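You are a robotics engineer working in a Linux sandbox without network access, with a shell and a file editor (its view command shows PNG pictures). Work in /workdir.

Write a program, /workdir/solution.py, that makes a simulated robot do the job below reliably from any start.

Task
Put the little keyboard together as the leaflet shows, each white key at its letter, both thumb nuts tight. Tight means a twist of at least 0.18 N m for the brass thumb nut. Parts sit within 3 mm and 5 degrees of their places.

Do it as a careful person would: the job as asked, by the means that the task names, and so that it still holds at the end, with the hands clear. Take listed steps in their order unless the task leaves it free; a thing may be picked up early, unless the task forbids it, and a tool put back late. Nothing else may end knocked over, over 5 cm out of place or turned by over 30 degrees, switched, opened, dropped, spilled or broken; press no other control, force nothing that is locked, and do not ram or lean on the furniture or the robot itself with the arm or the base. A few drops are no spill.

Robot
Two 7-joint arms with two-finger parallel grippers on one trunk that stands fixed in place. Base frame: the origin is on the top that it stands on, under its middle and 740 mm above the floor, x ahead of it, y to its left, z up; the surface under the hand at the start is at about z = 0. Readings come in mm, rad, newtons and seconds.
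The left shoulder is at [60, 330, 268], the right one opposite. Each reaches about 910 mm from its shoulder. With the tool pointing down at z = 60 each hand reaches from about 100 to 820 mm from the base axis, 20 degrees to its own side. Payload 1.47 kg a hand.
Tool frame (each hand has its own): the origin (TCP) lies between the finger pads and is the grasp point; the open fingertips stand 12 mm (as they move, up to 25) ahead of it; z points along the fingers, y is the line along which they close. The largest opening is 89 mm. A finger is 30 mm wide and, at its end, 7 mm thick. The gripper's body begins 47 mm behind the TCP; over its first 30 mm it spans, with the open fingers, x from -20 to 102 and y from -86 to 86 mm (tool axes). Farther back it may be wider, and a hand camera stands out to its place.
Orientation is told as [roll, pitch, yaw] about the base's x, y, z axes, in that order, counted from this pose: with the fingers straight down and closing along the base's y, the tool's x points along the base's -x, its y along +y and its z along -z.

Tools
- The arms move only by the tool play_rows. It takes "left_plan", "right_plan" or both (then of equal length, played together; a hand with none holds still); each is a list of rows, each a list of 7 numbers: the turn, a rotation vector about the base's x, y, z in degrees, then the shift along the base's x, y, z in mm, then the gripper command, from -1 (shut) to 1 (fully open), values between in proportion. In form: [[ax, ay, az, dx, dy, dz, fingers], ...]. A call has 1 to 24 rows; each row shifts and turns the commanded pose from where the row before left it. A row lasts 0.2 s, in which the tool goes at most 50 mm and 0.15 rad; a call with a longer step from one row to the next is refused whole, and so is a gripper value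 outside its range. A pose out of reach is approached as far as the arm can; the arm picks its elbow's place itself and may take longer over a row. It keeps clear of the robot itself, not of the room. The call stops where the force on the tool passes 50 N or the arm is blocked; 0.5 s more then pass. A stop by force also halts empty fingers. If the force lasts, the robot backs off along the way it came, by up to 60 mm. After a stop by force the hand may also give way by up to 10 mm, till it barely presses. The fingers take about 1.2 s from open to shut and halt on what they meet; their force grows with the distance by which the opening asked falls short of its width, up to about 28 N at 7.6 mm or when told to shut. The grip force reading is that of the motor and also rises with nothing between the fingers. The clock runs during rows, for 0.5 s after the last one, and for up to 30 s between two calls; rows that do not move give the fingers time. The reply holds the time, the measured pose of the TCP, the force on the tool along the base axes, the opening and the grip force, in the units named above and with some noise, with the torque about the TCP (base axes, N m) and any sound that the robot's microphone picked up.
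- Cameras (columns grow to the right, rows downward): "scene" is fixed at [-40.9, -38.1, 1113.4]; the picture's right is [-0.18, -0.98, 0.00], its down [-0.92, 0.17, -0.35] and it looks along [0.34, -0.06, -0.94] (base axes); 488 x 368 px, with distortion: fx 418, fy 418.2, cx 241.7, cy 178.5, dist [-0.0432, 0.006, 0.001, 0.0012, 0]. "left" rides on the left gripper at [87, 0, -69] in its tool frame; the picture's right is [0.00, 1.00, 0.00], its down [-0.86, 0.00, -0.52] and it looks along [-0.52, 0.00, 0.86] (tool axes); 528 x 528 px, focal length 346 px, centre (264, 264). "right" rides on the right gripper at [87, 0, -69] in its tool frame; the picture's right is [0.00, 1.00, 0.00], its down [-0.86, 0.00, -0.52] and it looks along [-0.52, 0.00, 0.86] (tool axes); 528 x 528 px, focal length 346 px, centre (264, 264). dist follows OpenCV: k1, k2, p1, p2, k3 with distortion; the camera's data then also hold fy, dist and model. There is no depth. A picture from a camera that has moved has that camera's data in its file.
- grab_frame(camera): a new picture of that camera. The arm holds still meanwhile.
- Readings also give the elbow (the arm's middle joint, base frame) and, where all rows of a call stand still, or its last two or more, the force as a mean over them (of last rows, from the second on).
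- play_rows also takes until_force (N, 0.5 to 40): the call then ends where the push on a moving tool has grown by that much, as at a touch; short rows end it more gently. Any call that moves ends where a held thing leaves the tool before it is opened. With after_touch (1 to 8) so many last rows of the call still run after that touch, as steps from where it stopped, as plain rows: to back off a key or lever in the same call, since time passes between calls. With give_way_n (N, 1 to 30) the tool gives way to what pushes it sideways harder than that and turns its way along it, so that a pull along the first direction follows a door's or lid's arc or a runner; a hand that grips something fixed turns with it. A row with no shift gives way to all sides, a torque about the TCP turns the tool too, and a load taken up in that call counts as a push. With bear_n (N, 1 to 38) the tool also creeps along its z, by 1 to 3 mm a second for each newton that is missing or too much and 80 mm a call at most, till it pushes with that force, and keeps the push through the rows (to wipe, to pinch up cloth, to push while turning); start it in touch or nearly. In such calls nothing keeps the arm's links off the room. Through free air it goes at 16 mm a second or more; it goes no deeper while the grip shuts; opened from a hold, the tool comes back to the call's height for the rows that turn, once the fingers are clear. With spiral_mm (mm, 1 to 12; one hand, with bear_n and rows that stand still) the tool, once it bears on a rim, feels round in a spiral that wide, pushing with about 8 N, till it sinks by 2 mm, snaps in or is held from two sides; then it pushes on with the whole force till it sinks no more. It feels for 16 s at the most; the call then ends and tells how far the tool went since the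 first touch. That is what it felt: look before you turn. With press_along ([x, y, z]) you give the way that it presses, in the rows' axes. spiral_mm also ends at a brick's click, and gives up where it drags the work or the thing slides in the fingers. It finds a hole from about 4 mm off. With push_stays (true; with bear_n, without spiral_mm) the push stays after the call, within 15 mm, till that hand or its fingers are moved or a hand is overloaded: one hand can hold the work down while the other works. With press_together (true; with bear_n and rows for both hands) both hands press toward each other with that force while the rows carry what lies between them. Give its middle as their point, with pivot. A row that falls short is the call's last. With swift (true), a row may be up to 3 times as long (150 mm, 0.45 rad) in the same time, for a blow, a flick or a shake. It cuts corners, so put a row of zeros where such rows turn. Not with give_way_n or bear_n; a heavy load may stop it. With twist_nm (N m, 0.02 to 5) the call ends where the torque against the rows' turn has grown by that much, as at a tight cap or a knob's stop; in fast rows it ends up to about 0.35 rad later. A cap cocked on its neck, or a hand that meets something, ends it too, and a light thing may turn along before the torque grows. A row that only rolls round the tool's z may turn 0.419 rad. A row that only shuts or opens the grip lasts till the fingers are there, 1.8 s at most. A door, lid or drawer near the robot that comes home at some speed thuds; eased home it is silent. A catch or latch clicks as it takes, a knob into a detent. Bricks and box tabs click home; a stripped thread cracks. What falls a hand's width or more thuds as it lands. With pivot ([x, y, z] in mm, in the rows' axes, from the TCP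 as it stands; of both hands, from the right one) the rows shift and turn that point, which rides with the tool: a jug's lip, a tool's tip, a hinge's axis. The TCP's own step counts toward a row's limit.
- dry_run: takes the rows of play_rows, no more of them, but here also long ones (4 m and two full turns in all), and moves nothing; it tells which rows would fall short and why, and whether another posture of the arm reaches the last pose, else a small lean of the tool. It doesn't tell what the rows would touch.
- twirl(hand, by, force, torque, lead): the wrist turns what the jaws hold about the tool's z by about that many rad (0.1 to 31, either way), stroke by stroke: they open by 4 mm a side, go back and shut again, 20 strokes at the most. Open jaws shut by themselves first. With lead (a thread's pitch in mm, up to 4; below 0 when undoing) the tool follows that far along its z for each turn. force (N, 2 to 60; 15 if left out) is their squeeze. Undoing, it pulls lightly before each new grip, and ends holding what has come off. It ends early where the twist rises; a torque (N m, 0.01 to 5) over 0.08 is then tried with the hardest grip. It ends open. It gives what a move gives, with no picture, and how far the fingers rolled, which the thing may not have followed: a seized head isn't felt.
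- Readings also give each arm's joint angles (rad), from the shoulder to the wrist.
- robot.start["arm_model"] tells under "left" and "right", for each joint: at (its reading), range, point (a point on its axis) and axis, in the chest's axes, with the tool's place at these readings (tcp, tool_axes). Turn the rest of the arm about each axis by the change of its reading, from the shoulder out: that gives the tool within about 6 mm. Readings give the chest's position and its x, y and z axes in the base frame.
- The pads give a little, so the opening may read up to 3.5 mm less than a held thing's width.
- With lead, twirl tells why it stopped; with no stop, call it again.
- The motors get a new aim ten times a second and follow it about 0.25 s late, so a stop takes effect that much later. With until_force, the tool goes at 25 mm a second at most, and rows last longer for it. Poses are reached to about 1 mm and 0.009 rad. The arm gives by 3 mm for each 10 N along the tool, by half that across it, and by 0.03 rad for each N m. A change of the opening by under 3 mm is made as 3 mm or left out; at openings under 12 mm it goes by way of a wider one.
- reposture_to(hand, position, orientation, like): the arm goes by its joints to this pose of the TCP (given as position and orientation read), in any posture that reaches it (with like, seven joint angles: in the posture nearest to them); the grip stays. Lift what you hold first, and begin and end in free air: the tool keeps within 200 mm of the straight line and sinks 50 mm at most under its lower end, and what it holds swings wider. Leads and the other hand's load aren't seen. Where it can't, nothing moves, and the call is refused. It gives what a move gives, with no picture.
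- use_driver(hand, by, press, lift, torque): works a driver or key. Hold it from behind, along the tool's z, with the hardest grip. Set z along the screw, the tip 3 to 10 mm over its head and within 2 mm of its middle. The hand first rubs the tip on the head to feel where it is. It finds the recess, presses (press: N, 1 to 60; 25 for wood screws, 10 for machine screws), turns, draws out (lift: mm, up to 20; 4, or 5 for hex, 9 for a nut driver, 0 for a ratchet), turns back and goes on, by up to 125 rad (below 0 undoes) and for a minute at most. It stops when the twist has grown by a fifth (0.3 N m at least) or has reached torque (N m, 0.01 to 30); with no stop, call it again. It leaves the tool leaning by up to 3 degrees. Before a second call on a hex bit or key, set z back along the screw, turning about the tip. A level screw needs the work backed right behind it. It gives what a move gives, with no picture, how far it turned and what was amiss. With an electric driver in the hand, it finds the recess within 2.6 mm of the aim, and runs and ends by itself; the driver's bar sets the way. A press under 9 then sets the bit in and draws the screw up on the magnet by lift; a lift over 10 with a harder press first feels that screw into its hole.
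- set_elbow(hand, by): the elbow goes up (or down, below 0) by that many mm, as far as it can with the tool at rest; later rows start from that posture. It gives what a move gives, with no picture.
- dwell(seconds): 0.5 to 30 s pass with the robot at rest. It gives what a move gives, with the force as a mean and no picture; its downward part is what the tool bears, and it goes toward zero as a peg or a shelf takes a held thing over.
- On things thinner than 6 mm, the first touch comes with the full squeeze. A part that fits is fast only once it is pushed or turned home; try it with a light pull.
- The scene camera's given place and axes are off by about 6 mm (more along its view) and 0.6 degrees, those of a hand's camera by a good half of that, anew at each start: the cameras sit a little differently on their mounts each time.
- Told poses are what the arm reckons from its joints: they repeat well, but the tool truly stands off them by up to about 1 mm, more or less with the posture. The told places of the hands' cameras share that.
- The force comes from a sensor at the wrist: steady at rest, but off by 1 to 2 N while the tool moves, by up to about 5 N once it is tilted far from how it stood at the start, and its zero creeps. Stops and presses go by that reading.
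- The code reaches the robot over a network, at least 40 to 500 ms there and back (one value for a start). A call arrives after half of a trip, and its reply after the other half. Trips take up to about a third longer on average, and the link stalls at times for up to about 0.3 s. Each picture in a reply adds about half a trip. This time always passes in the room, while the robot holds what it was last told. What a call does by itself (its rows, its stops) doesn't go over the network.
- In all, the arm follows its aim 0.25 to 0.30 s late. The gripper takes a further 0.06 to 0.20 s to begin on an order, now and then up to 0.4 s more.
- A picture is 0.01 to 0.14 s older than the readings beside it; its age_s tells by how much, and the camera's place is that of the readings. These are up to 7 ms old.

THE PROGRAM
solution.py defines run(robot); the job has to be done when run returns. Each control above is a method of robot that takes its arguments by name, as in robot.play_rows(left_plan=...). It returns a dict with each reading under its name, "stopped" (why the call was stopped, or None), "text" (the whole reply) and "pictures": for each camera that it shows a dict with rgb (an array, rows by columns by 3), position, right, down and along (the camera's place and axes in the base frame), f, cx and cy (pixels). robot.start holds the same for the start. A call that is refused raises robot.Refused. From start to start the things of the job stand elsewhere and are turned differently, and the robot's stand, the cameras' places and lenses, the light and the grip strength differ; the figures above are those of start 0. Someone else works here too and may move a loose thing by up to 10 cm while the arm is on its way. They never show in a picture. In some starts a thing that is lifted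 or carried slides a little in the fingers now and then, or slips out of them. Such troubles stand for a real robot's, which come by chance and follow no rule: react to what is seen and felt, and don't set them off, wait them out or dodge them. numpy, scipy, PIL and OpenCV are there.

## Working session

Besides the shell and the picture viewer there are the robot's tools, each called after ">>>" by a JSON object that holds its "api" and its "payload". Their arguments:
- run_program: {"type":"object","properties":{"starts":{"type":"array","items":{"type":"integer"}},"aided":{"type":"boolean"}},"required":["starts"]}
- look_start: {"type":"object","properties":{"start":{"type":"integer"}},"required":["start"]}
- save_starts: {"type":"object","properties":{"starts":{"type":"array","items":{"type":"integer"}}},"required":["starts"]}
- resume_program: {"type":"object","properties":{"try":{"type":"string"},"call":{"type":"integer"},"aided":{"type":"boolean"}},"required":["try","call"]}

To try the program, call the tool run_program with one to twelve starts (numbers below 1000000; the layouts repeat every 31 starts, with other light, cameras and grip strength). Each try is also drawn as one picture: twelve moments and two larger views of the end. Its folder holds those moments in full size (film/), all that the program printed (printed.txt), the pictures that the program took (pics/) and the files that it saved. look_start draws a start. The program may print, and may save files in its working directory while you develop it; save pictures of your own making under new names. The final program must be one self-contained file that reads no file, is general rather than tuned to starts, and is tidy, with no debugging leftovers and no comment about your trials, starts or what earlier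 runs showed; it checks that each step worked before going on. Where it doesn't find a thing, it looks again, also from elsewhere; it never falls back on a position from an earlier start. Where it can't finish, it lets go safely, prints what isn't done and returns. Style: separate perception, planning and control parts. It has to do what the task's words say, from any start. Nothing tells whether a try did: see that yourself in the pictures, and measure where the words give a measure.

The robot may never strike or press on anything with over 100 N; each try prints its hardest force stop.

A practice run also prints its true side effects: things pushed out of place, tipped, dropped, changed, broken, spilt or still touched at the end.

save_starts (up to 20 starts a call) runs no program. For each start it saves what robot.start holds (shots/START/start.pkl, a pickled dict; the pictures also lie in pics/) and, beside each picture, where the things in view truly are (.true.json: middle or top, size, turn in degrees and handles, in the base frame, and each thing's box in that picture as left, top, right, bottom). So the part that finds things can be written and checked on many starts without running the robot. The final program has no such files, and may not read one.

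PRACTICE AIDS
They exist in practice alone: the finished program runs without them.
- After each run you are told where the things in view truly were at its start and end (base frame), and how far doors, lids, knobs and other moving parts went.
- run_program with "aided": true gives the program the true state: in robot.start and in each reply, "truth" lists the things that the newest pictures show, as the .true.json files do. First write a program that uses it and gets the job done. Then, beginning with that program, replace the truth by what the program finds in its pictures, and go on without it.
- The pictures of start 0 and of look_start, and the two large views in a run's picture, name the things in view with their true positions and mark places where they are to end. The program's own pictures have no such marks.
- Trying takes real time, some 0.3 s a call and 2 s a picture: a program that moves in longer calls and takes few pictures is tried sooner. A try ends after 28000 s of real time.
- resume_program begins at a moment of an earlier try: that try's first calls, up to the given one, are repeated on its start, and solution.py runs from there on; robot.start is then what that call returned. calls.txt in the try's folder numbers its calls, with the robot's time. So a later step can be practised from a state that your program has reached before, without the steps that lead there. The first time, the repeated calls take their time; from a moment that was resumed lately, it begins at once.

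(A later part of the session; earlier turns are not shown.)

>>> {"api": "run_program", "payload": {"starts": [235,217,219,220,223,224,228,230,233,234,236,247]}}

```text
start 235: the program ran to its end; ended at 1235 s after 673 calls; force stops 0; side effects: none; picture: runs/016_start235/film.png
truly, at the start (base frame, mm): keyboard chassis middle [443.0, 134.0, 40.0], turned 86.0 degrees; low c white key middle [501.0, 489.0, 20.0], turned -88.0 degrees; d white key middle [321.0, 433.0, 20.0], turned -92.0 degrees; e white key middle [501.0, 377.0, 20.0], turned -89.0 degrees; f white key middle [256.0, 592.0, 21.0], turned 29.0 degrees; g white key middle [321.0, 377.0, 20.0], turned -88.0 degrees; a white key middle [501.0, 433.0, 20.0], turned -92.0 degrees; b white key middle [321.0, 489.0, 20.0], turned -89.0 degrees; high c white key middle [500.0, 599.0, 20.0], turned 119.0 degrees; black key middle [493.0, -65.0, 26.0], turned -88.0 degrees; black key middle [470.0, -105.0, 26.0], turned -79.0 degrees; black key middle [493.0, -155.0, 26.0], turned -89.0 degrees; black key middle [574.0, -193.0, 26.0], turned -81.0 degrees; black key middle [451.0, -247.0, 26.0], turned -1.0 degrees; pitch wheel middle [373.0, -210.0, 36.0], turned -110.0 degrees; hinge cover middle [191.0, 108.0, 16.0], turned -41.0 degrees
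truly, at the end (base frame, mm): keyboard chassis middle [443.0, 134.0, 40.0], turned 86.0 degrees; low c white key middle [437.0, 86.0, 38.0], turned 86.0 degrees; d white key middle [438.0, 109.0, 38.0], turned 86.0 degrees; e white key middle [440.0, 133.0, 38.0], turned 86.0 degrees; f white key middle [441.0, 156.0, 38.0], turned 86.0 degrees; g white key middle [443.0, 179.0, 38.0], turned 86.0 degrees; a white key middle [444.0, 203.0, 38.0], turned 86.0 degrees; b white key middle [446.0, 226.0, 38.0], turned 86.0 degrees; high c white key middle [448.0, 249.0, 38.0], turned 86.0 degrees; black key middle [422.0, 219.0, 44.0], turned 86.0 degrees; black key middle [420.0, 193.0, 44.0], turned 86.0 degrees; black key middle [415.0, 125.0, 44.0], turned 86.0 degrees; black key middle [418.0, 166.0, 44.0], turned 86.0 degrees; black key middle [413.0, 97.0, 44.0], turned 86.0 degrees; pitch wheel middle [474.0, 0.0, 53.0], turned -94.0 degrees; modulation wheel middle [476.0, 36.0, 53.0], turned 86.0 degrees
white key E: it is no longer where it was
hinge cover: it does not go into its seat
The keyboard is put together.

start 217: the program ran to its end; ended at 1106 s after 508 calls; force stops 0; side effects: none; picture: runs/016_start217/film.png
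truly, at the start (base frame, mm): keyboard chassis middle [445.0, -150.0, 40.0], turned -90.0 degrees; low c white key middle [501.0, 189.0, 20.0], turned -88.0 degrees; d white key middle [321.0, 133.0, 20.0], turned -92.0 degrees; e white key middle [501.0, 77.0, 20.0], turned -89.0 degrees; f white key middle [321.0, 245.0, 20.0], turned -91.0 degrees; g white key middle [321.0, 77.0, 20.0], turned -88.0 degrees; a white key middle [501.0, 133.0, 20.0], turned -92.0 degrees; b white key middle [321.0, 189.0, 20.0], turned -89.0 degrees; high c white key middle [512.0, 307.0, 19.0], turned -6.0 degrees; black key middle [493.0, -365.0, 26.0], turned -88.0 degrees; black key middle [493.0, -410.0, 26.0], turned -91.0 degrees; black key middle [560.0, -455.0, 26.0], turned -101.0 degrees; black key middle [493.0, -500.0, 26.0], turned -92.0 degrees; black key middle [544.0, -582.0, 26.0], turned -124.0 degrees; pitch wheel middle [198.0, -455.0, 25.0], turned 117.0 degrees; modulation wheel middle [299.0, -493.0, 36.0], turned 105.0 degrees
truly, at the end (base frame, mm): keyboard chassis middle [445.0, -150.0, 40.0], turned -90.0 degrees; low c white key middle [448.0, -102.0, 38.0], turned -90.0 degrees; d white key middle [448.0, -126.0, 38.0], turned -90.0 degrees; e white key middle [448.0, -149.0, 38.0], turned -90.0 degrees; f white key middle [448.0, -172.0, 38.0], turned -90.0 degrees; g white key middle [447.0, -196.0, 38.0], turned -90.0 degrees; a white key middle [447.0, -220.0, 38.0], turned -90.0 degrees; b white key middle [447.0, -243.0, 38.0], turned -90.0 degrees; high c white key middle [446.0, -267.0, 38.0], turned -91.0 degrees; black key middle [471.0, -234.0, 44.0], turned -90.0 degrees; black key middle [471.0, -181.0, 44.0], turned -90.0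 degrees; black key middle [470.0, -139.0, 44.0], turned -90.0 degrees; black key middle [471.0, -208.0, 44.0], turned -90.0 degrees; black key middle [471.0, -111.0, 44.0], turned -90.0 degrees; pitch wheel middle [405.0, -19.0, 53.0], turned 89.0 degrees; modulation wheel middle [406.0, -55.0, 53.0], turned 90.0 degrees
The keyboard is put together.

start 219: the program ran to its end; ended at 1159 s after 595 calls; force stops 0; side effects: none; picture: runs/016_start219/film.png
truly, at the start (base frame, mm): keyboard chassis middle [445.0, 150.0, 40.0], turned -90.0 degrees; low c white key middle [501.0, 489.0, 20.0], turned -88.0 degrees; d white key middle [321.0, 433.0, 20.0], turned -92.0 degrees; e white key middle [501.0, 377.0, 20.0], turned -89.0 degrees; f white key middle [320.0, 591.0, 20.0], turned -64.0 degrees; g white key middle [321.0, 377.0, 20.0], turned -88.0 degrees; a white key middle [501.0, 433.0, 20.0], turned -92.0 degrees; b white key middle [321.0, 489.0, 20.0], turned -89.0 degrees; high c white key middle [531.0, 579.0, 20.0], turned 130.0 degrees; black key middle [493.0, -65.0, 26.0], turned -88.0 degrees; black key middle [493.0, -110.0, 26.0], turned -91.0 degrees; black key middle [493.0, -155.0, 26.0], turned -89.0 degrees; black key middle [473.0, -213.0, 26.0], turned 101.0 degrees; black key middle [550.0, -283.0, 26.0], turned 115.0 degrees; pitch wheel middle [342.0, -210.0, 36.0], turned 162.0 degrees; hinge cover middle [253.0, 203.0, 20.0], turned 128.0 degrees
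truly, at the end (base frame, mm): keyboard chassis middle [445.0, 150.0, 40.0], turned -90.0 degrees; low c white key middle [447.0, 199.0, 38.0], turned -90.0 degrees; d white key middle [447.0, 175.0, 38.0], turned -90.0 degrees; e white key middle [447.0, 151.0, 38.0], turned -90.0 degrees; f white key middle [447.0, 128.0, 38.0], turned -90.0 degrees; g white key middle [447.0, 105.0, 38.0], turned -90.0 degrees; a white key middle [447.0, 81.0, 38.0], turned -90.0 degrees; b white key middle [447.0, 57.0, 38.0], turned -90.0 degrees; high c white key middle [447.0, 34.0, 38.0], turned -90.0 degrees; black key middle [472.0, 160.0, 44.0], turned -90.0 degrees; black key middle [471.0, 93.0, 44.0], turned -90.0 degrees; black key middle [472.0, 66.0, 44.0], turned -90.0 degrees; black key middle [471.0, 119.0, 44.0], turned -90.0 degrees; black key middle [472.0, 189.0, 44.0], turned -90.0 degrees; modulation wheel middle [406.0, 245.0, 53.0], turned -90.0 degrees; hinge cover middle [515.0, 116.0, 48.0], turned 90.0 degrees
white key G: it is no longer where it was
The keyboard is put together.

start 220: the program ran to its end; ended at 1097 s after 542 calls; force stops 0; side effects: none; picture: runs/016_start220/film.png
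truly, at the start (base frame, mm): keyboard chassis middle [445.0, -150.0, 40.0], turned -90.0 degrees; low c white key middle [501.0, 189.0, 20.0], turned -88.0 degrees; d white key middle [321.0, 133.0, 20.0], turned -92.0 degrees; e white key middle [501.0, 77.0, 20.0], turned -89.0 degrees; f white key middle [316.0, 261.0, 20.0], turned -91.0 degrees; g white key middle [321.0, 77.0, 20.0], turned -88.0 degrees; a white key middle [501.0, 133.0, 20.0], turned -92.0 degrees; b white key middle [321.0, 189.0, 20.0], turned -89.0 degrees; high c white key middle [501.0, 245.0, 20.0], turned -91.0 degrees; black key middle [493.0, -365.0, 26.0], turned -88.0 degrees; black key middle [493.0, -410.0, 26.0], turned -91.0 degrees; black key middle [493.0, -455.0, 26.0], turned -89.0 degrees; black key middle [493.0, -500.0, 26.0], turned -92.0 degrees; black key middle [499.0, -605.0, 26.0], turned 176.0 degrees; pitch wheel middle [304.0, -382.0, 36.0], turned 92.0 degrees; hinge cover middle [238.0, -53.0, 20.0], turned -135.0 degrees
truly, at the end (base frame, mm): keyboard chassis middle [445.0, -150.0, 40.0], turned -90.0 degrees; low c white key middle [447.0, -102.0, 38.0], turned -90.0 degrees; d white key middle [447.0, -125.0, 38.0], turned -90.0 degrees; e white key middle [448.0, -149.0, 38.0], turned -90.0 degrees; f white key middle [447.0, -172.0, 38.0], turned -90.0 degrees; g white key middle [448.0, -196.0, 38.0], turned -90.0 degrees; a white key middle [448.0, -219.0, 38.0], turned -90.0 degrees; b white key middle [447.0, -243.0, 38.0], turned -90.0 degrees; high c white key middle [447.0, -266.0, 38.0], turned -90.0 degrees; black key middle [470.0, -139.0, 44.0], turned -90.0 degrees; black key middle [471.0, -181.0, 44.0], turned -90.0 degrees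; black key middle [471.0, -235.0, 44.0], turned -90.0 degrees; black key middle [470.0, -207.0, 44.0], turned -90.0 degrees; black key middle [471.0, -112.0, 44.0], turned -90.0 degrees; pitch wheel middle [406.0, -18.0, 53.0], turned 90.0 degrees; modulation wheel middle [405.0, -56.0, 53.0], turned 90.0 degrees
white key B: it is no longer where it was
The keyboard is put together.

start 223: the program ran to its end; ended at 1120 s after 558 calls; force stops 0; side effects: none; picture: runs/016_start223/film.png
truly, at the start (base frame, mm): keyboard chassis middle [445.0, 150.0, 40.0], turned -90.0 degrees; low c white key middle [484.0, 487.0, 20.0], turned 96.0 degrees; d white key middle [320.0, 433.0, 20.0], turned -92.0 degrees; e white key middle [500.0, 377.0, 20.0], turned -89.0 degrees; f white key middle [264.0, 598.0, 21.0], turned 50.0 degrees; g white key middle [320.0, 377.0, 20.0], turned -88.0 degrees; a white key middle [500.0, 433.0, 20.0], turned -92.0 degrees; b white key middle [320.0, 489.0, 20.0], turned -89.0 degrees; high c white key middle [491.0, 577.0, 20.0], turned -60.0 degrees; black key middle [493.0, -65.0, 26.0], turned -88.0 degrees; black key middle [493.0, -110.0, 26.0], turned -91.0 degrees; black key middle [493.0, -155.0, 26.0], turned -89.0 degrees; black key middle [493.0, -200.0, 26.0], turned -92.0 degrees; pitch wheel middle [307.0, -199.0, 36.0], turned -134.0 degrees; modulation wheel middle [314.0, -104.0, 36.0], turned -64.0 degrees; hinge cover middle [245.0, 208.0, 20.0], turned 54.0 degrees
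truly, at the end (base frame, mm): keyboard chassis middle [445.0, 150.0, 40.0], turned -90.0 degrees; low c white key middle [447.0, 199.0, 38.0], turned -90.0 degrees; d white key middle [448.0, 175.0, 38.0], turned -90.0 degrees; e white key middle [448.0, 151.0, 38.0], turned -90.0 degrees; f white key middle [447.0, 127.0, 38.0], turned -90.0 degrees; g white key middle [448.0, 104.0, 38.0], turned -90.0 degrees; a white key middle [447.0, 81.0, 38.0], turned -90.0 degrees; b white key middle [447.0, 58.0, 38.0], turned -90.0 degrees; high c white key middle [448.0, 33.0, 38.0], turned -90.0 degrees; black key middle [471.0, 160.0, 44.0], turned -90.0 degrees; black key middle [470.0, 66.0, 44.0], turned -90.0 degrees; black key middle [471.0, 92.0, 44.0], turned -90.0 degrees; black key middle [471.0, 119.0, 44.0], turned -90.0 degrees; black key middle [471.0, 188.0, 44.0], turned -90.0 degrees; pitch wheel middle [405.0, 281.0, 53.0], turned -90.0 degrees; modulation wheel middle [405.0, 245.0, 53.0], turned -91.0 degrees
The keyboard is put together.

start 224: the program ran to its end; ended at 1083 s after 536 calls; force stops 0; side effects: none; picture: runs/016_start224/film.png
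truly, at the start (base frame, mm): keyboard chassis middle [445.0, 150.0, 40.0], turned -90.0 degrees; low c white key middle [501.0, 489.0, 20.0], turned -88.0 degrees; d white key middle [321.0, 433.0, 20.0], turned -92.0 degrees; e white key middle [501.0, 377.0, 20.0], turned -89.0 degrees; f white key middle [339.0, 581.0, 20.0], turned 38.0 degrees; g white key middle [321.0, 377.0, 20.0], turned -88.0 degrees; a white key middle [515.0, 448.0, 20.0], turned 92.0 degrees; b white key middle [321.0, 489.0, 20.0], turned -89.0 degrees; high c white key middle [520.0, 539.0, 20.0], turned 91.0 degrees; black key middle [493.0, -65.0, 26.0], turned -88.0 degrees; black key middle [493.0, -110.0, 26.0], turned -91.0 degrees; black key middle [493.0, -155.0, 26.0], turned -89.0 degrees; black key middle [493.0, -200.0, 26.0], turned -92.0 degrees; black key middle [546.0, -300.0, 26.0], turned 120.0 degrees; pitch wheel middle [324.0, -160.0, 36.0], turned 66.0 degrees; modulation wheel middle [370.0, -75.0, 36.0], turned -90.0 degrees
truly, at the end (base frame, mm): keyboard chassis middle [445.0, 150.0, 40.0], turned -90.0 degrees; low c white key middle [448.0, 198.0, 38.0], turned -90.0 degrees; d white key middle [448.0, 174.0, 38.0], turned -90.0 degrees; e white key middle [448.0, 151.0, 38.0], turned -90.0 degrees; f white key middle [448.0, 128.0, 38.0], turned -90.0 degrees; g white key middle [448.0, 104.0, 38.0], turned -90.0 degrees; a white key middle [447.0, 81.0, 38.0], turned -90.0 degrees; b white key middle [448.0, 56.0, 38.0], turned -90.0 degrees; high c white key middle [447.0, 34.0, 38.0], turned -90.0 degrees; black key middle [471.0, 93.0, 44.0], turned -90.0 degrees; black key middle [472.0, 119.0, 44.0], turned -90.0 degrees; black key middle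 [471.0, 66.0, 44.0], turned -90.0 degrees; black key middle [471.0, 161.0, 44.0], turned -90.0 degrees; black key middle [471.0, 188.0, 44.0], turned -90.0 degrees; pitch wheel middle [406.0, 281.0, 53.0], turned 90.0 degrees; modulation wheel middle [405.0, 243.0, 53.0], turned -90.0 degrees
pitch wheel: it is no longer where it was
The keyboard is put together.

start 228: the program ran to its end; ended at 1114 s after 559 calls; force stops 0; side effects: none; picture: runs/016_start228/film.png
truly, at the start (base frame, mm): keyboard chassis middle [445.0, 200.0, 40.0], turned -90.0 degrees; low c white key middle [501.0, 539.0, 20.0], turned -88.0 degrees; d white key middle [342.0, 470.0, 20.0], turned 95.0 degrees; e white key middle [501.0, 427.0, 20.0], turned -89.0 degrees; f white key middle [321.0, 595.0, 20.0], turned -91.0 degrees; g white key middle [321.0, 427.0, 20.0], turned -88.0 degrees; a white key middle [517.0, 487.0, 20.0], turned 90.0 degrees; b white key middle [321.0, 539.0, 20.0], turned -89.0 degrees; high c white key middle [480.0, 647.0, 20.0], turned -101.0 degrees; black key middle [493.0, -15.0, 26.0], turned -88.0 degrees; black key middle [493.0, -60.0, 26.0], turned -91.0 degrees; black key middle [493.0, -105.0, 26.0], turned -89.0 degrees; black key middle [553.0, -140.0, 26.0], turned 86.0 degrees; black key middle [497.0, -210.0, 26.0], turned 107.0 degrees; pitch wheel middle [360.0, -232.0, 36.0], turned -157.0 degrees; modulation wheel middle [392.0, -144.0, 36.0], turned -102.0 degrees
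truly, at the end (base frame, mm): keyboard chassis middle [445.0, 200.0, 40.0], turned -90.0 degrees; low c white key middle [448.0, 249.0, 38.0], turned -90.0 degrees; d white key middle [448.0, 225.0, 38.0], turned -90.0 degrees; e white key middle [447.0, 201.0, 38.0], turned -90.0 degrees; f white key middle [448.0, 177.0, 38.0], turned -91.0 degrees; g white key middle [448.0, 155.0, 38.0], turned -90.0 degrees; a white key middle [448.0, 131.0, 38.0], turned -90.0 degrees; b white key middle [448.0, 107.0, 38.0], turned -90.0 degrees; high c white key middle [448.0, 84.0, 38.0], turned -90.0 degrees; black key middle [471.0, 210.0, 44.0], turned -90.0 degrees; black key middle [472.0, 169.0, 44.0], turned -90.0 degrees; black key middle [472.0, 142.0, 44.0], turned -90.0 degrees; black key middle [472.0, 115.0, 44.0], turned -90.0 degrees; black key middle [472.0, 239.0, 44.0], turned -90.0 degrees; pitch wheel middle [405.0, 331.0, 53.0], turned -90.0 degrees; modulation wheel middle [406.0, 295.0, 53.0], turned -90.0 degrees
The keyboard is put together.

start 230: the program ran to its end; ended at 676 s after 459 calls; force stops 0; side effects: none; picture: runs/016_start230/film.png
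truly, at the start (base frame, mm): keyboard chassis middle [445.0, 150.0, 40.0], turned -90.0 degrees; low c white key middle [501.0, 489.0, 20.0], turned -88.0 degrees; d white key middle [321.0, 433.0, 20.0], turned -92.0 degrees; e white key middle [501.0, 377.0, 20.0], turned -89.0 degrees; f white key middle [304.0, 590.0, 20.0], turned 160.0 degrees; g white key middle [321.0, 377.0, 20.0], turned -88.0 degrees; a white key middle [501.0, 433.0, 20.0], turned -92.0 degrees; b white key middle [321.0, 489.0, 20.0], turned -89.0 degrees; high c white key middle [501.0, 545.0, 20.0], turned -91.0 degrees; black key middle [518.0, -37.0, 26.0], turned -90.0 degrees; black key middle [536.0, -116.0, 26.0], turned -105.0 degrees; black key middle [493.0, -155.0, 26.0], turned -89.0 degrees; black key middle [520.0, -235.0, 26.0], turned 9.0 degrees; black key middle [441.0, -257.0, 26.0], turned 56.0 degrees; pitch wheel middle [320.0, -202.0, 36.0], turned 97.0 degrees; modulation wheel middle [309.0, -275.0, 36.0], turned 166.0 degrees
truly, at the end (base frame, mm): keyboard chassis middle [445.0, 150.0, 40.0], turned -90.0 degrees; low c white key middle [447.0, 199.0, 38.0], turned -90.0 degrees; d white key middle [447.0, 175.0, 38.0], turned -90.0 degrees; e white key middle [448.0, 152.0, 38.0], turned -90.0 degrees; f white key middle [447.0, 128.0, 38.0], turned -90.0 degrees; g white key middle [447.0, 104.0, 38.0], turned -90.0 degrees; a white key middle [448.0, 80.0, 38.0], turned -90.0 degrees; b white key middle [447.0, 57.0, 38.0], turned -90.0 degrees; high c white key middle [448.0, 34.0, 38.0], turned -90.0 degrees; black key middle [518.0, -37.0, 26.0], turned -90.0 degrees; black key middle [472.0, 119.0, 44.0], turned -90.0 degrees; black key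 middle [471.0, 93.0, 44.0], turned -90.0 degrees; black key middle [471.0, 161.0, 44.0], turned -90.0 degrees; black key middle [472.0, 189.0, 44.0], turned -90.0 degrees; pitch wheel middle [320.0, -202.0, 36.0], turned 97.0 degrees; modulation wheel middle [309.0, -275.0, 36.0], turned 166.0 degrees
white key A: it is no longer where it was
black key 5: the fingers did not get it
black key 5: the fingers did not get it
black key 5: the fingers did not get it
black key 5: the fingers did not get it
black key 5: the fingers did not get it
black key 5: the fingers did not get it
black key 5: the fingers did not get it
black key 5: the fingers did not get it
Stopped: the black key 5 could not be put in its place
Not in place: black key 5, pitch wheel, modulation wheel, hinge cover, thumb nut 1, thumb nut 2

start 233: the program ran to its end; ended at 1202 s after 542 calls; force stops 0; side effects: none; picture: runs/016_start233/film.png
truly, at the start (base frame, mm): keyboard chassis middle [445.0, 100.0, 40.0], turned -90.0 degrees; low c white key middle [501.0, 439.0, 20.0], turned -88.0 degrees; d white key middle [321.0, 383.0, 20.0], turned -92.0 degrees; e white key middle [501.0, 327.0, 20.0], turned -89.0 degrees; f white key middle [375.0, 540.0, 20.0], turned 20.0 degrees; g white key middle [321.0, 327.0, 20.0], turned -88.0 degrees; a white key middle [501.0, 383.0, 20.0], turned -92.0 degrees; b white key middle [321.0, 439.0, 20.0], turned -89.0 degrees; high c white key middle [507.0, 536.0, 20.0], turned 45.0 degrees; black key middle [504.0, -109.0, 26.0], turned 80.0 degrees; black key middle [493.0, -160.0, 26.0], turned -91.0 degrees; black key middle [493.0, -205.0, 26.0], turned -89.0 degrees; black key middle [571.0, -256.0, 26.0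], turned 105.0 degrees; black key middle [560.0, -349.0, 26.0], turned -158.0 degrees; pitch wheel middle [190.0, -60.0, 25.0], turned 107.0 degrees; modulation wheel middle [317.0, -305.0, 36.0], turned 107.0 degrees
truly, at the end (base frame, mm): keyboard chassis middle [445.0, 100.0, 40.0], turned -90.0 degrees; low c white key middle [448.0, 148.0, 38.0], turned -90.0 degrees; d white key middle [448.0, 124.0, 38.0], turned -90.0 degrees; e white key middle [448.0, 102.0, 38.0], turned -90.0 degrees; f white key middle [447.0, 78.0, 38.0], turned -90.0 degrees; g white key middle [447.0, 55.0, 38.0], turned -90.0 degrees; a white key middle [447.0, 30.0, 38.0], turned -90.0 degrees; b white key middle [448.0, 7.0, 38.0], turned -90.0 degrees; high c white key middle [447.0, -17.0, 38.0], turned -90.0 degrees; black key middle [471.0, 139.0, 44.0], turned -90.0 degrees; black key middle [471.0, 43.0, 44.0], turned -90.0 degrees; black key middle [471.0, 111.0, 44.0], turned -90.0 degrees; black key middle [470.0, 69.0, 44.0], turned -90.0 degrees; black key middle [471.0, 16.0, 44.0], turned -90.0 degrees; pitch wheel middle [405.0, 231.0, 53.0], turned 90.0 degrees; modulation wheel middle [405.0, 195.0, 53.0], turned 90.0 degrees
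thumb nut 1: it left the fingers
The keyboard is put together.

start 234: the program ran to its end; ended at 1074 s after 539 calls; force stops 0; side effects: none; picture: runs/016_start234/film.png
truly, at the start (base frame, mm): keyboard chassis middle [445.0, -50.0, 40.0], turned -90.0 degrees; low c white key middle [501.0, 289.0, 20.0], turned -88.0 degrees; d white key middle [321.0, 233.0, 20.0], turned -92.0 degrees; e white key middle [501.0, 177.0, 20.0], turned -89.0 degrees; f white key middle [294.0, 384.0, 20.0], turned 103.0 degrees; g white key middle [321.0, 177.0, 20.0], turned -88.0 degrees; a white key middle [501.0, 233.0, 20.0], turned -92.0 degrees; b white key middle [321.0, 289.0, 20.0], turned -89.0 degrees; high c white key middle [469.0, 412.0, 18.0], turned -119.0 degrees; black key middle [493.0, -265.0, 26.0], turned -88.0 degrees; black key middle [493.0, -310.0, 26.0], turned -91.0 degrees; black key middle [527.0, -384.0, 26.0], turned 173.0 degrees; black key middle [580.0, -401.0, 26.0], turned -166.0 degrees; black key middle [451.0, -457.0, 26.0], turned -105.0 degrees; pitch wheel middle [340.0, -380.0, 36.0], turned -155.0 degrees; modulation wheel middle [408.0, -294.0, 36.0], turned -15.0 degrees
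truly, at the end (base frame, mm): keyboard chassis middle [445.0, -50.0, 40.0], turned -90.0 degrees; low c white key middle [447.0, -1.0, 38.0], turned -90.0 degrees; d white key middle [447.0, -25.0, 38.0], turned -90.0 degrees; e white key middle [448.0, -49.0, 38.0], turned -90.0 degrees; f white key middle [447.0, -72.0, 38.0], turned -90.0 degrees; g white key middle [447.0, -95.0, 38.0], turned -90.0 degrees; a white key middle [447.0, -119.0, 38.0], turned -90.0 degrees; b white key middle [448.0, -143.0, 38.0], turned -90.0 degrees; high c white key middle [447.0, -166.0, 38.0], turned -90.0 degrees; black key middle [471.0, -40.0, 44.0], turned -90.0 degrees; black key middle [471.0, -134.0, 44.0], turned -90.0 degrees; black key middle [470.0, -11.0, 44.0], turned -90.0 degrees; pitch wheel middle [406.0, 82.0, 53.0], turned -90.0 degrees; modulation wheel middle [405.0, 45.0, 53.0], turned -90.0 degrees; hinge cover middle [515.0, -84.0, 48.0], turned 90.0 degrees; brass thumb nut middle [515.0, 23.0, 64.0], turned 86.0 degrees
white key B: the fingers did not get it
thumb nut 2: it did not get tight
The keyboard is put together.

start 236: the program ran to its end; ended at 1131 s after 532 calls; force stops 0; side effects: none; picture: runs/016_start236/film.png
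truly, at the start (base frame, mm): keyboard chassis middle [445.0, 150.0, 40.0], turned -90.0 degrees; low c white key middle [492.0, 503.0, 20.0], turned -77.0 degrees; d white key middle [321.0, 433.0, 20.0], turned -92.0 degrees; e white key middle [501.0, 377.0, 20.0], turned -89.0 degrees; f white key middle [321.0, 545.0, 20.0], turned -91.0 degrees; g white key middle [321.0, 377.0, 20.0], turned -88.0 degrees; a white key middle [501.0, 433.0, 20.0], turned -92.0 degrees; b white key middle [301.0, 496.0, 20.0], turned 89.0 degrees; high c white key middle [484.0, 604.0, 19.0], turned 115.0 degrees; black key middle [493.0, -65.0, 26.0], turned -88.0 degrees; black key middle [493.0, -110.0, 26.0], turned -91.0 degrees; black key middle [511.0, -162.0, 26.0], turned 77.0 degrees; black key middle [493.0, -200.0, 26.0], turned -92.0 degrees; black key middle [509.0, -256.0, 26.0], turned 54.0 degrees; pitch wheel middle [333.0, -215.0, 36.0], turned -15.0 degrees; modulation wheel middle [322.0, -282.0, 36.0], turned -84.0 degrees
truly, at the end (base frame, mm): keyboard chassis middle [445.0, 150.0, 40.0], turned -90.0 degrees; low c white key middle [447.0, 198.0, 38.0], turned -90.0 degrees; d white key middle [447.0, 174.0, 38.0], turned -90.0 degrees; e white key middle [448.0, 151.0, 38.0], turned -90.0 degrees; f white key middle [447.0, 128.0, 38.0], turned -90.0 degrees; g white key middle [448.0, 103.0, 38.0], turned -90.0 degrees; a white key middle [448.0, 80.0, 38.0], turned -90.0 degrees; b white key middle [447.0, 56.0, 38.0], turned -90.0 degrees; high c white key middle [446.0, 34.0, 38.0], turned -90.0 degrees; black key middle [470.0, 160.0, 44.0], turned -90.0 degrees; black key middle [470.0, 119.0, 44.0], turned -91.0 degrees; black key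 middle [471.0, 65.0, 44.0], turned -90.0 degrees; black key middle [471.0, 189.0, 44.0], turned -90.0 degrees; black key middle [470.0, 92.0, 44.0], turned -90.0 degrees; pitch wheel middle [406.0, 280.0, 53.0], turned -90.0 degrees; modulation wheel middle [405.0, 244.0, 53.0], turned -90.0 degrees
thumb nut 2: it did not get tight
The keyboard is put together.

start 247: the program ran to its end; ended at 1038 s after 607 calls; force stops 0; side effects: none; picture: runs/016_start247/film.png
truly, at the start (base frame, mm): keyboard chassis middle [445.0, -250.0, 40.0], turned -90.0 degrees; low c white key middle [500.0, 89.0, 20.0], turned -88.0 degrees; d white key middle [320.0, 33.0, 20.0], turned -92.0 degrees; e white key middle [500.0, -23.0, 20.0], turned -89.0 degrees; f white key middle [298.0, 183.0, 20.0], turned 82.0 degrees; g white key middle [320.0, -23.0, 20.0], turned -88.0 degrees; a white key middle [500.0, 33.0, 20.0], turned -92.0 degrees; b white key middle [299.0, 122.0, 20.0], turned -89.0 degrees; high c white key middle [500.0, 145.0, 20.0], turned -91.0 degrees; black key middle [493.0, -465.0, 26.0], turned -88.0 degrees; black key middle [493.0, -510.0, 26.0], turned -91.0 degrees; black key middle [493.0, -555.0, 26.0], turned -89.0 degrees; black key middle [493.0, -600.0, 26.0], turned -92.0 degrees; black key middle [571.0, -663.0, 26.0], turned -116.0 degrees; pitch wheel middle [233.0, -458.0, 36.0], turned -14.0 degrees; hinge cover middle [200.0, -135.0, 17.0], turned -146.0 degrees
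truly, at the end (base frame, mm): keyboard chassis middle [445.0, -250.0, 40.0], turned -90.0 degrees; low c white key middle [447.0, -202.0, 38.0], turned -90.0 degrees; d white key middle [448.0, -225.0, 38.0], turned -90.0 degrees; e white key middle [447.0, -248.0, 38.0], turned -90.0 degrees; f white key middle [448.0, -271.0, 38.0], turned -90.0 degrees; g white key middle [448.0, -295.0, 38.0], turned -90.0 degrees; a white key middle [447.0, -320.0, 38.0], turned -90.0 degrees; b white key middle [448.0, -342.0, 38.0], turned -90.0 degrees; high c white key middle [448.0, -365.0, 38.0], turned -90.0 degrees; black key middle [471.0, -307.0, 44.0], turned -90.0 degrees; black key middle [472.0, -334.0, 44.0], turned -90.0 degrees; black key middle [471.0, -280.0, 44.0], turned -90.0 degrees; black key middle [471.0, -239.0, 44.0], turned -90.0 degrees; black key middle [471.0, -211.0, 44.0], turned -90.0 degrees; pitch wheel middle [405.0, -119.0, 53.0], turned 90.0 degrees; modulation wheel middle [405.0, -155.0, 53.0], turned 90.0 degrees
thumb nut 1: it left the fingers
thumb nut 1: no hand can take it where it lies
thumb nut 2: no hand can take it where it lies
thumb nut 2: no hand can take it where it lies
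thumb nut 2: no hand can take it where it lies
thumb nut 2: no hand can take it where it lies
thumb nut 2: no hand can take it where it lies
thumb nut 2: no hand can take it where it lies
thumb nut 2: no hand can take it where it lies
thumb nut 2: no hand can take it where it lies
Stopped: the thumb nut 2 could not be put in its place
Not in place: thumb nut 2
```

```bash
cd /workdir; ls; ls runs | tail -30
```

```text
dev
pics
runs
shots
solution.py
src
start0
v
013_start211
013_start214
014_start1000
014_start1008
014_start1009
014_start1012
014_start1014
014_start1017
014_start1019
014_start995
015_start1024
015_start1027
015_start1031
015_start1035
015_start1037
015_start1041
015_start1044
015_start1046
016_start217
016_start219
016_start220
016_start223
016_start224
016_start228
016_start230
016_start233
016_start234
016_start235
016_start236
016_start247
```

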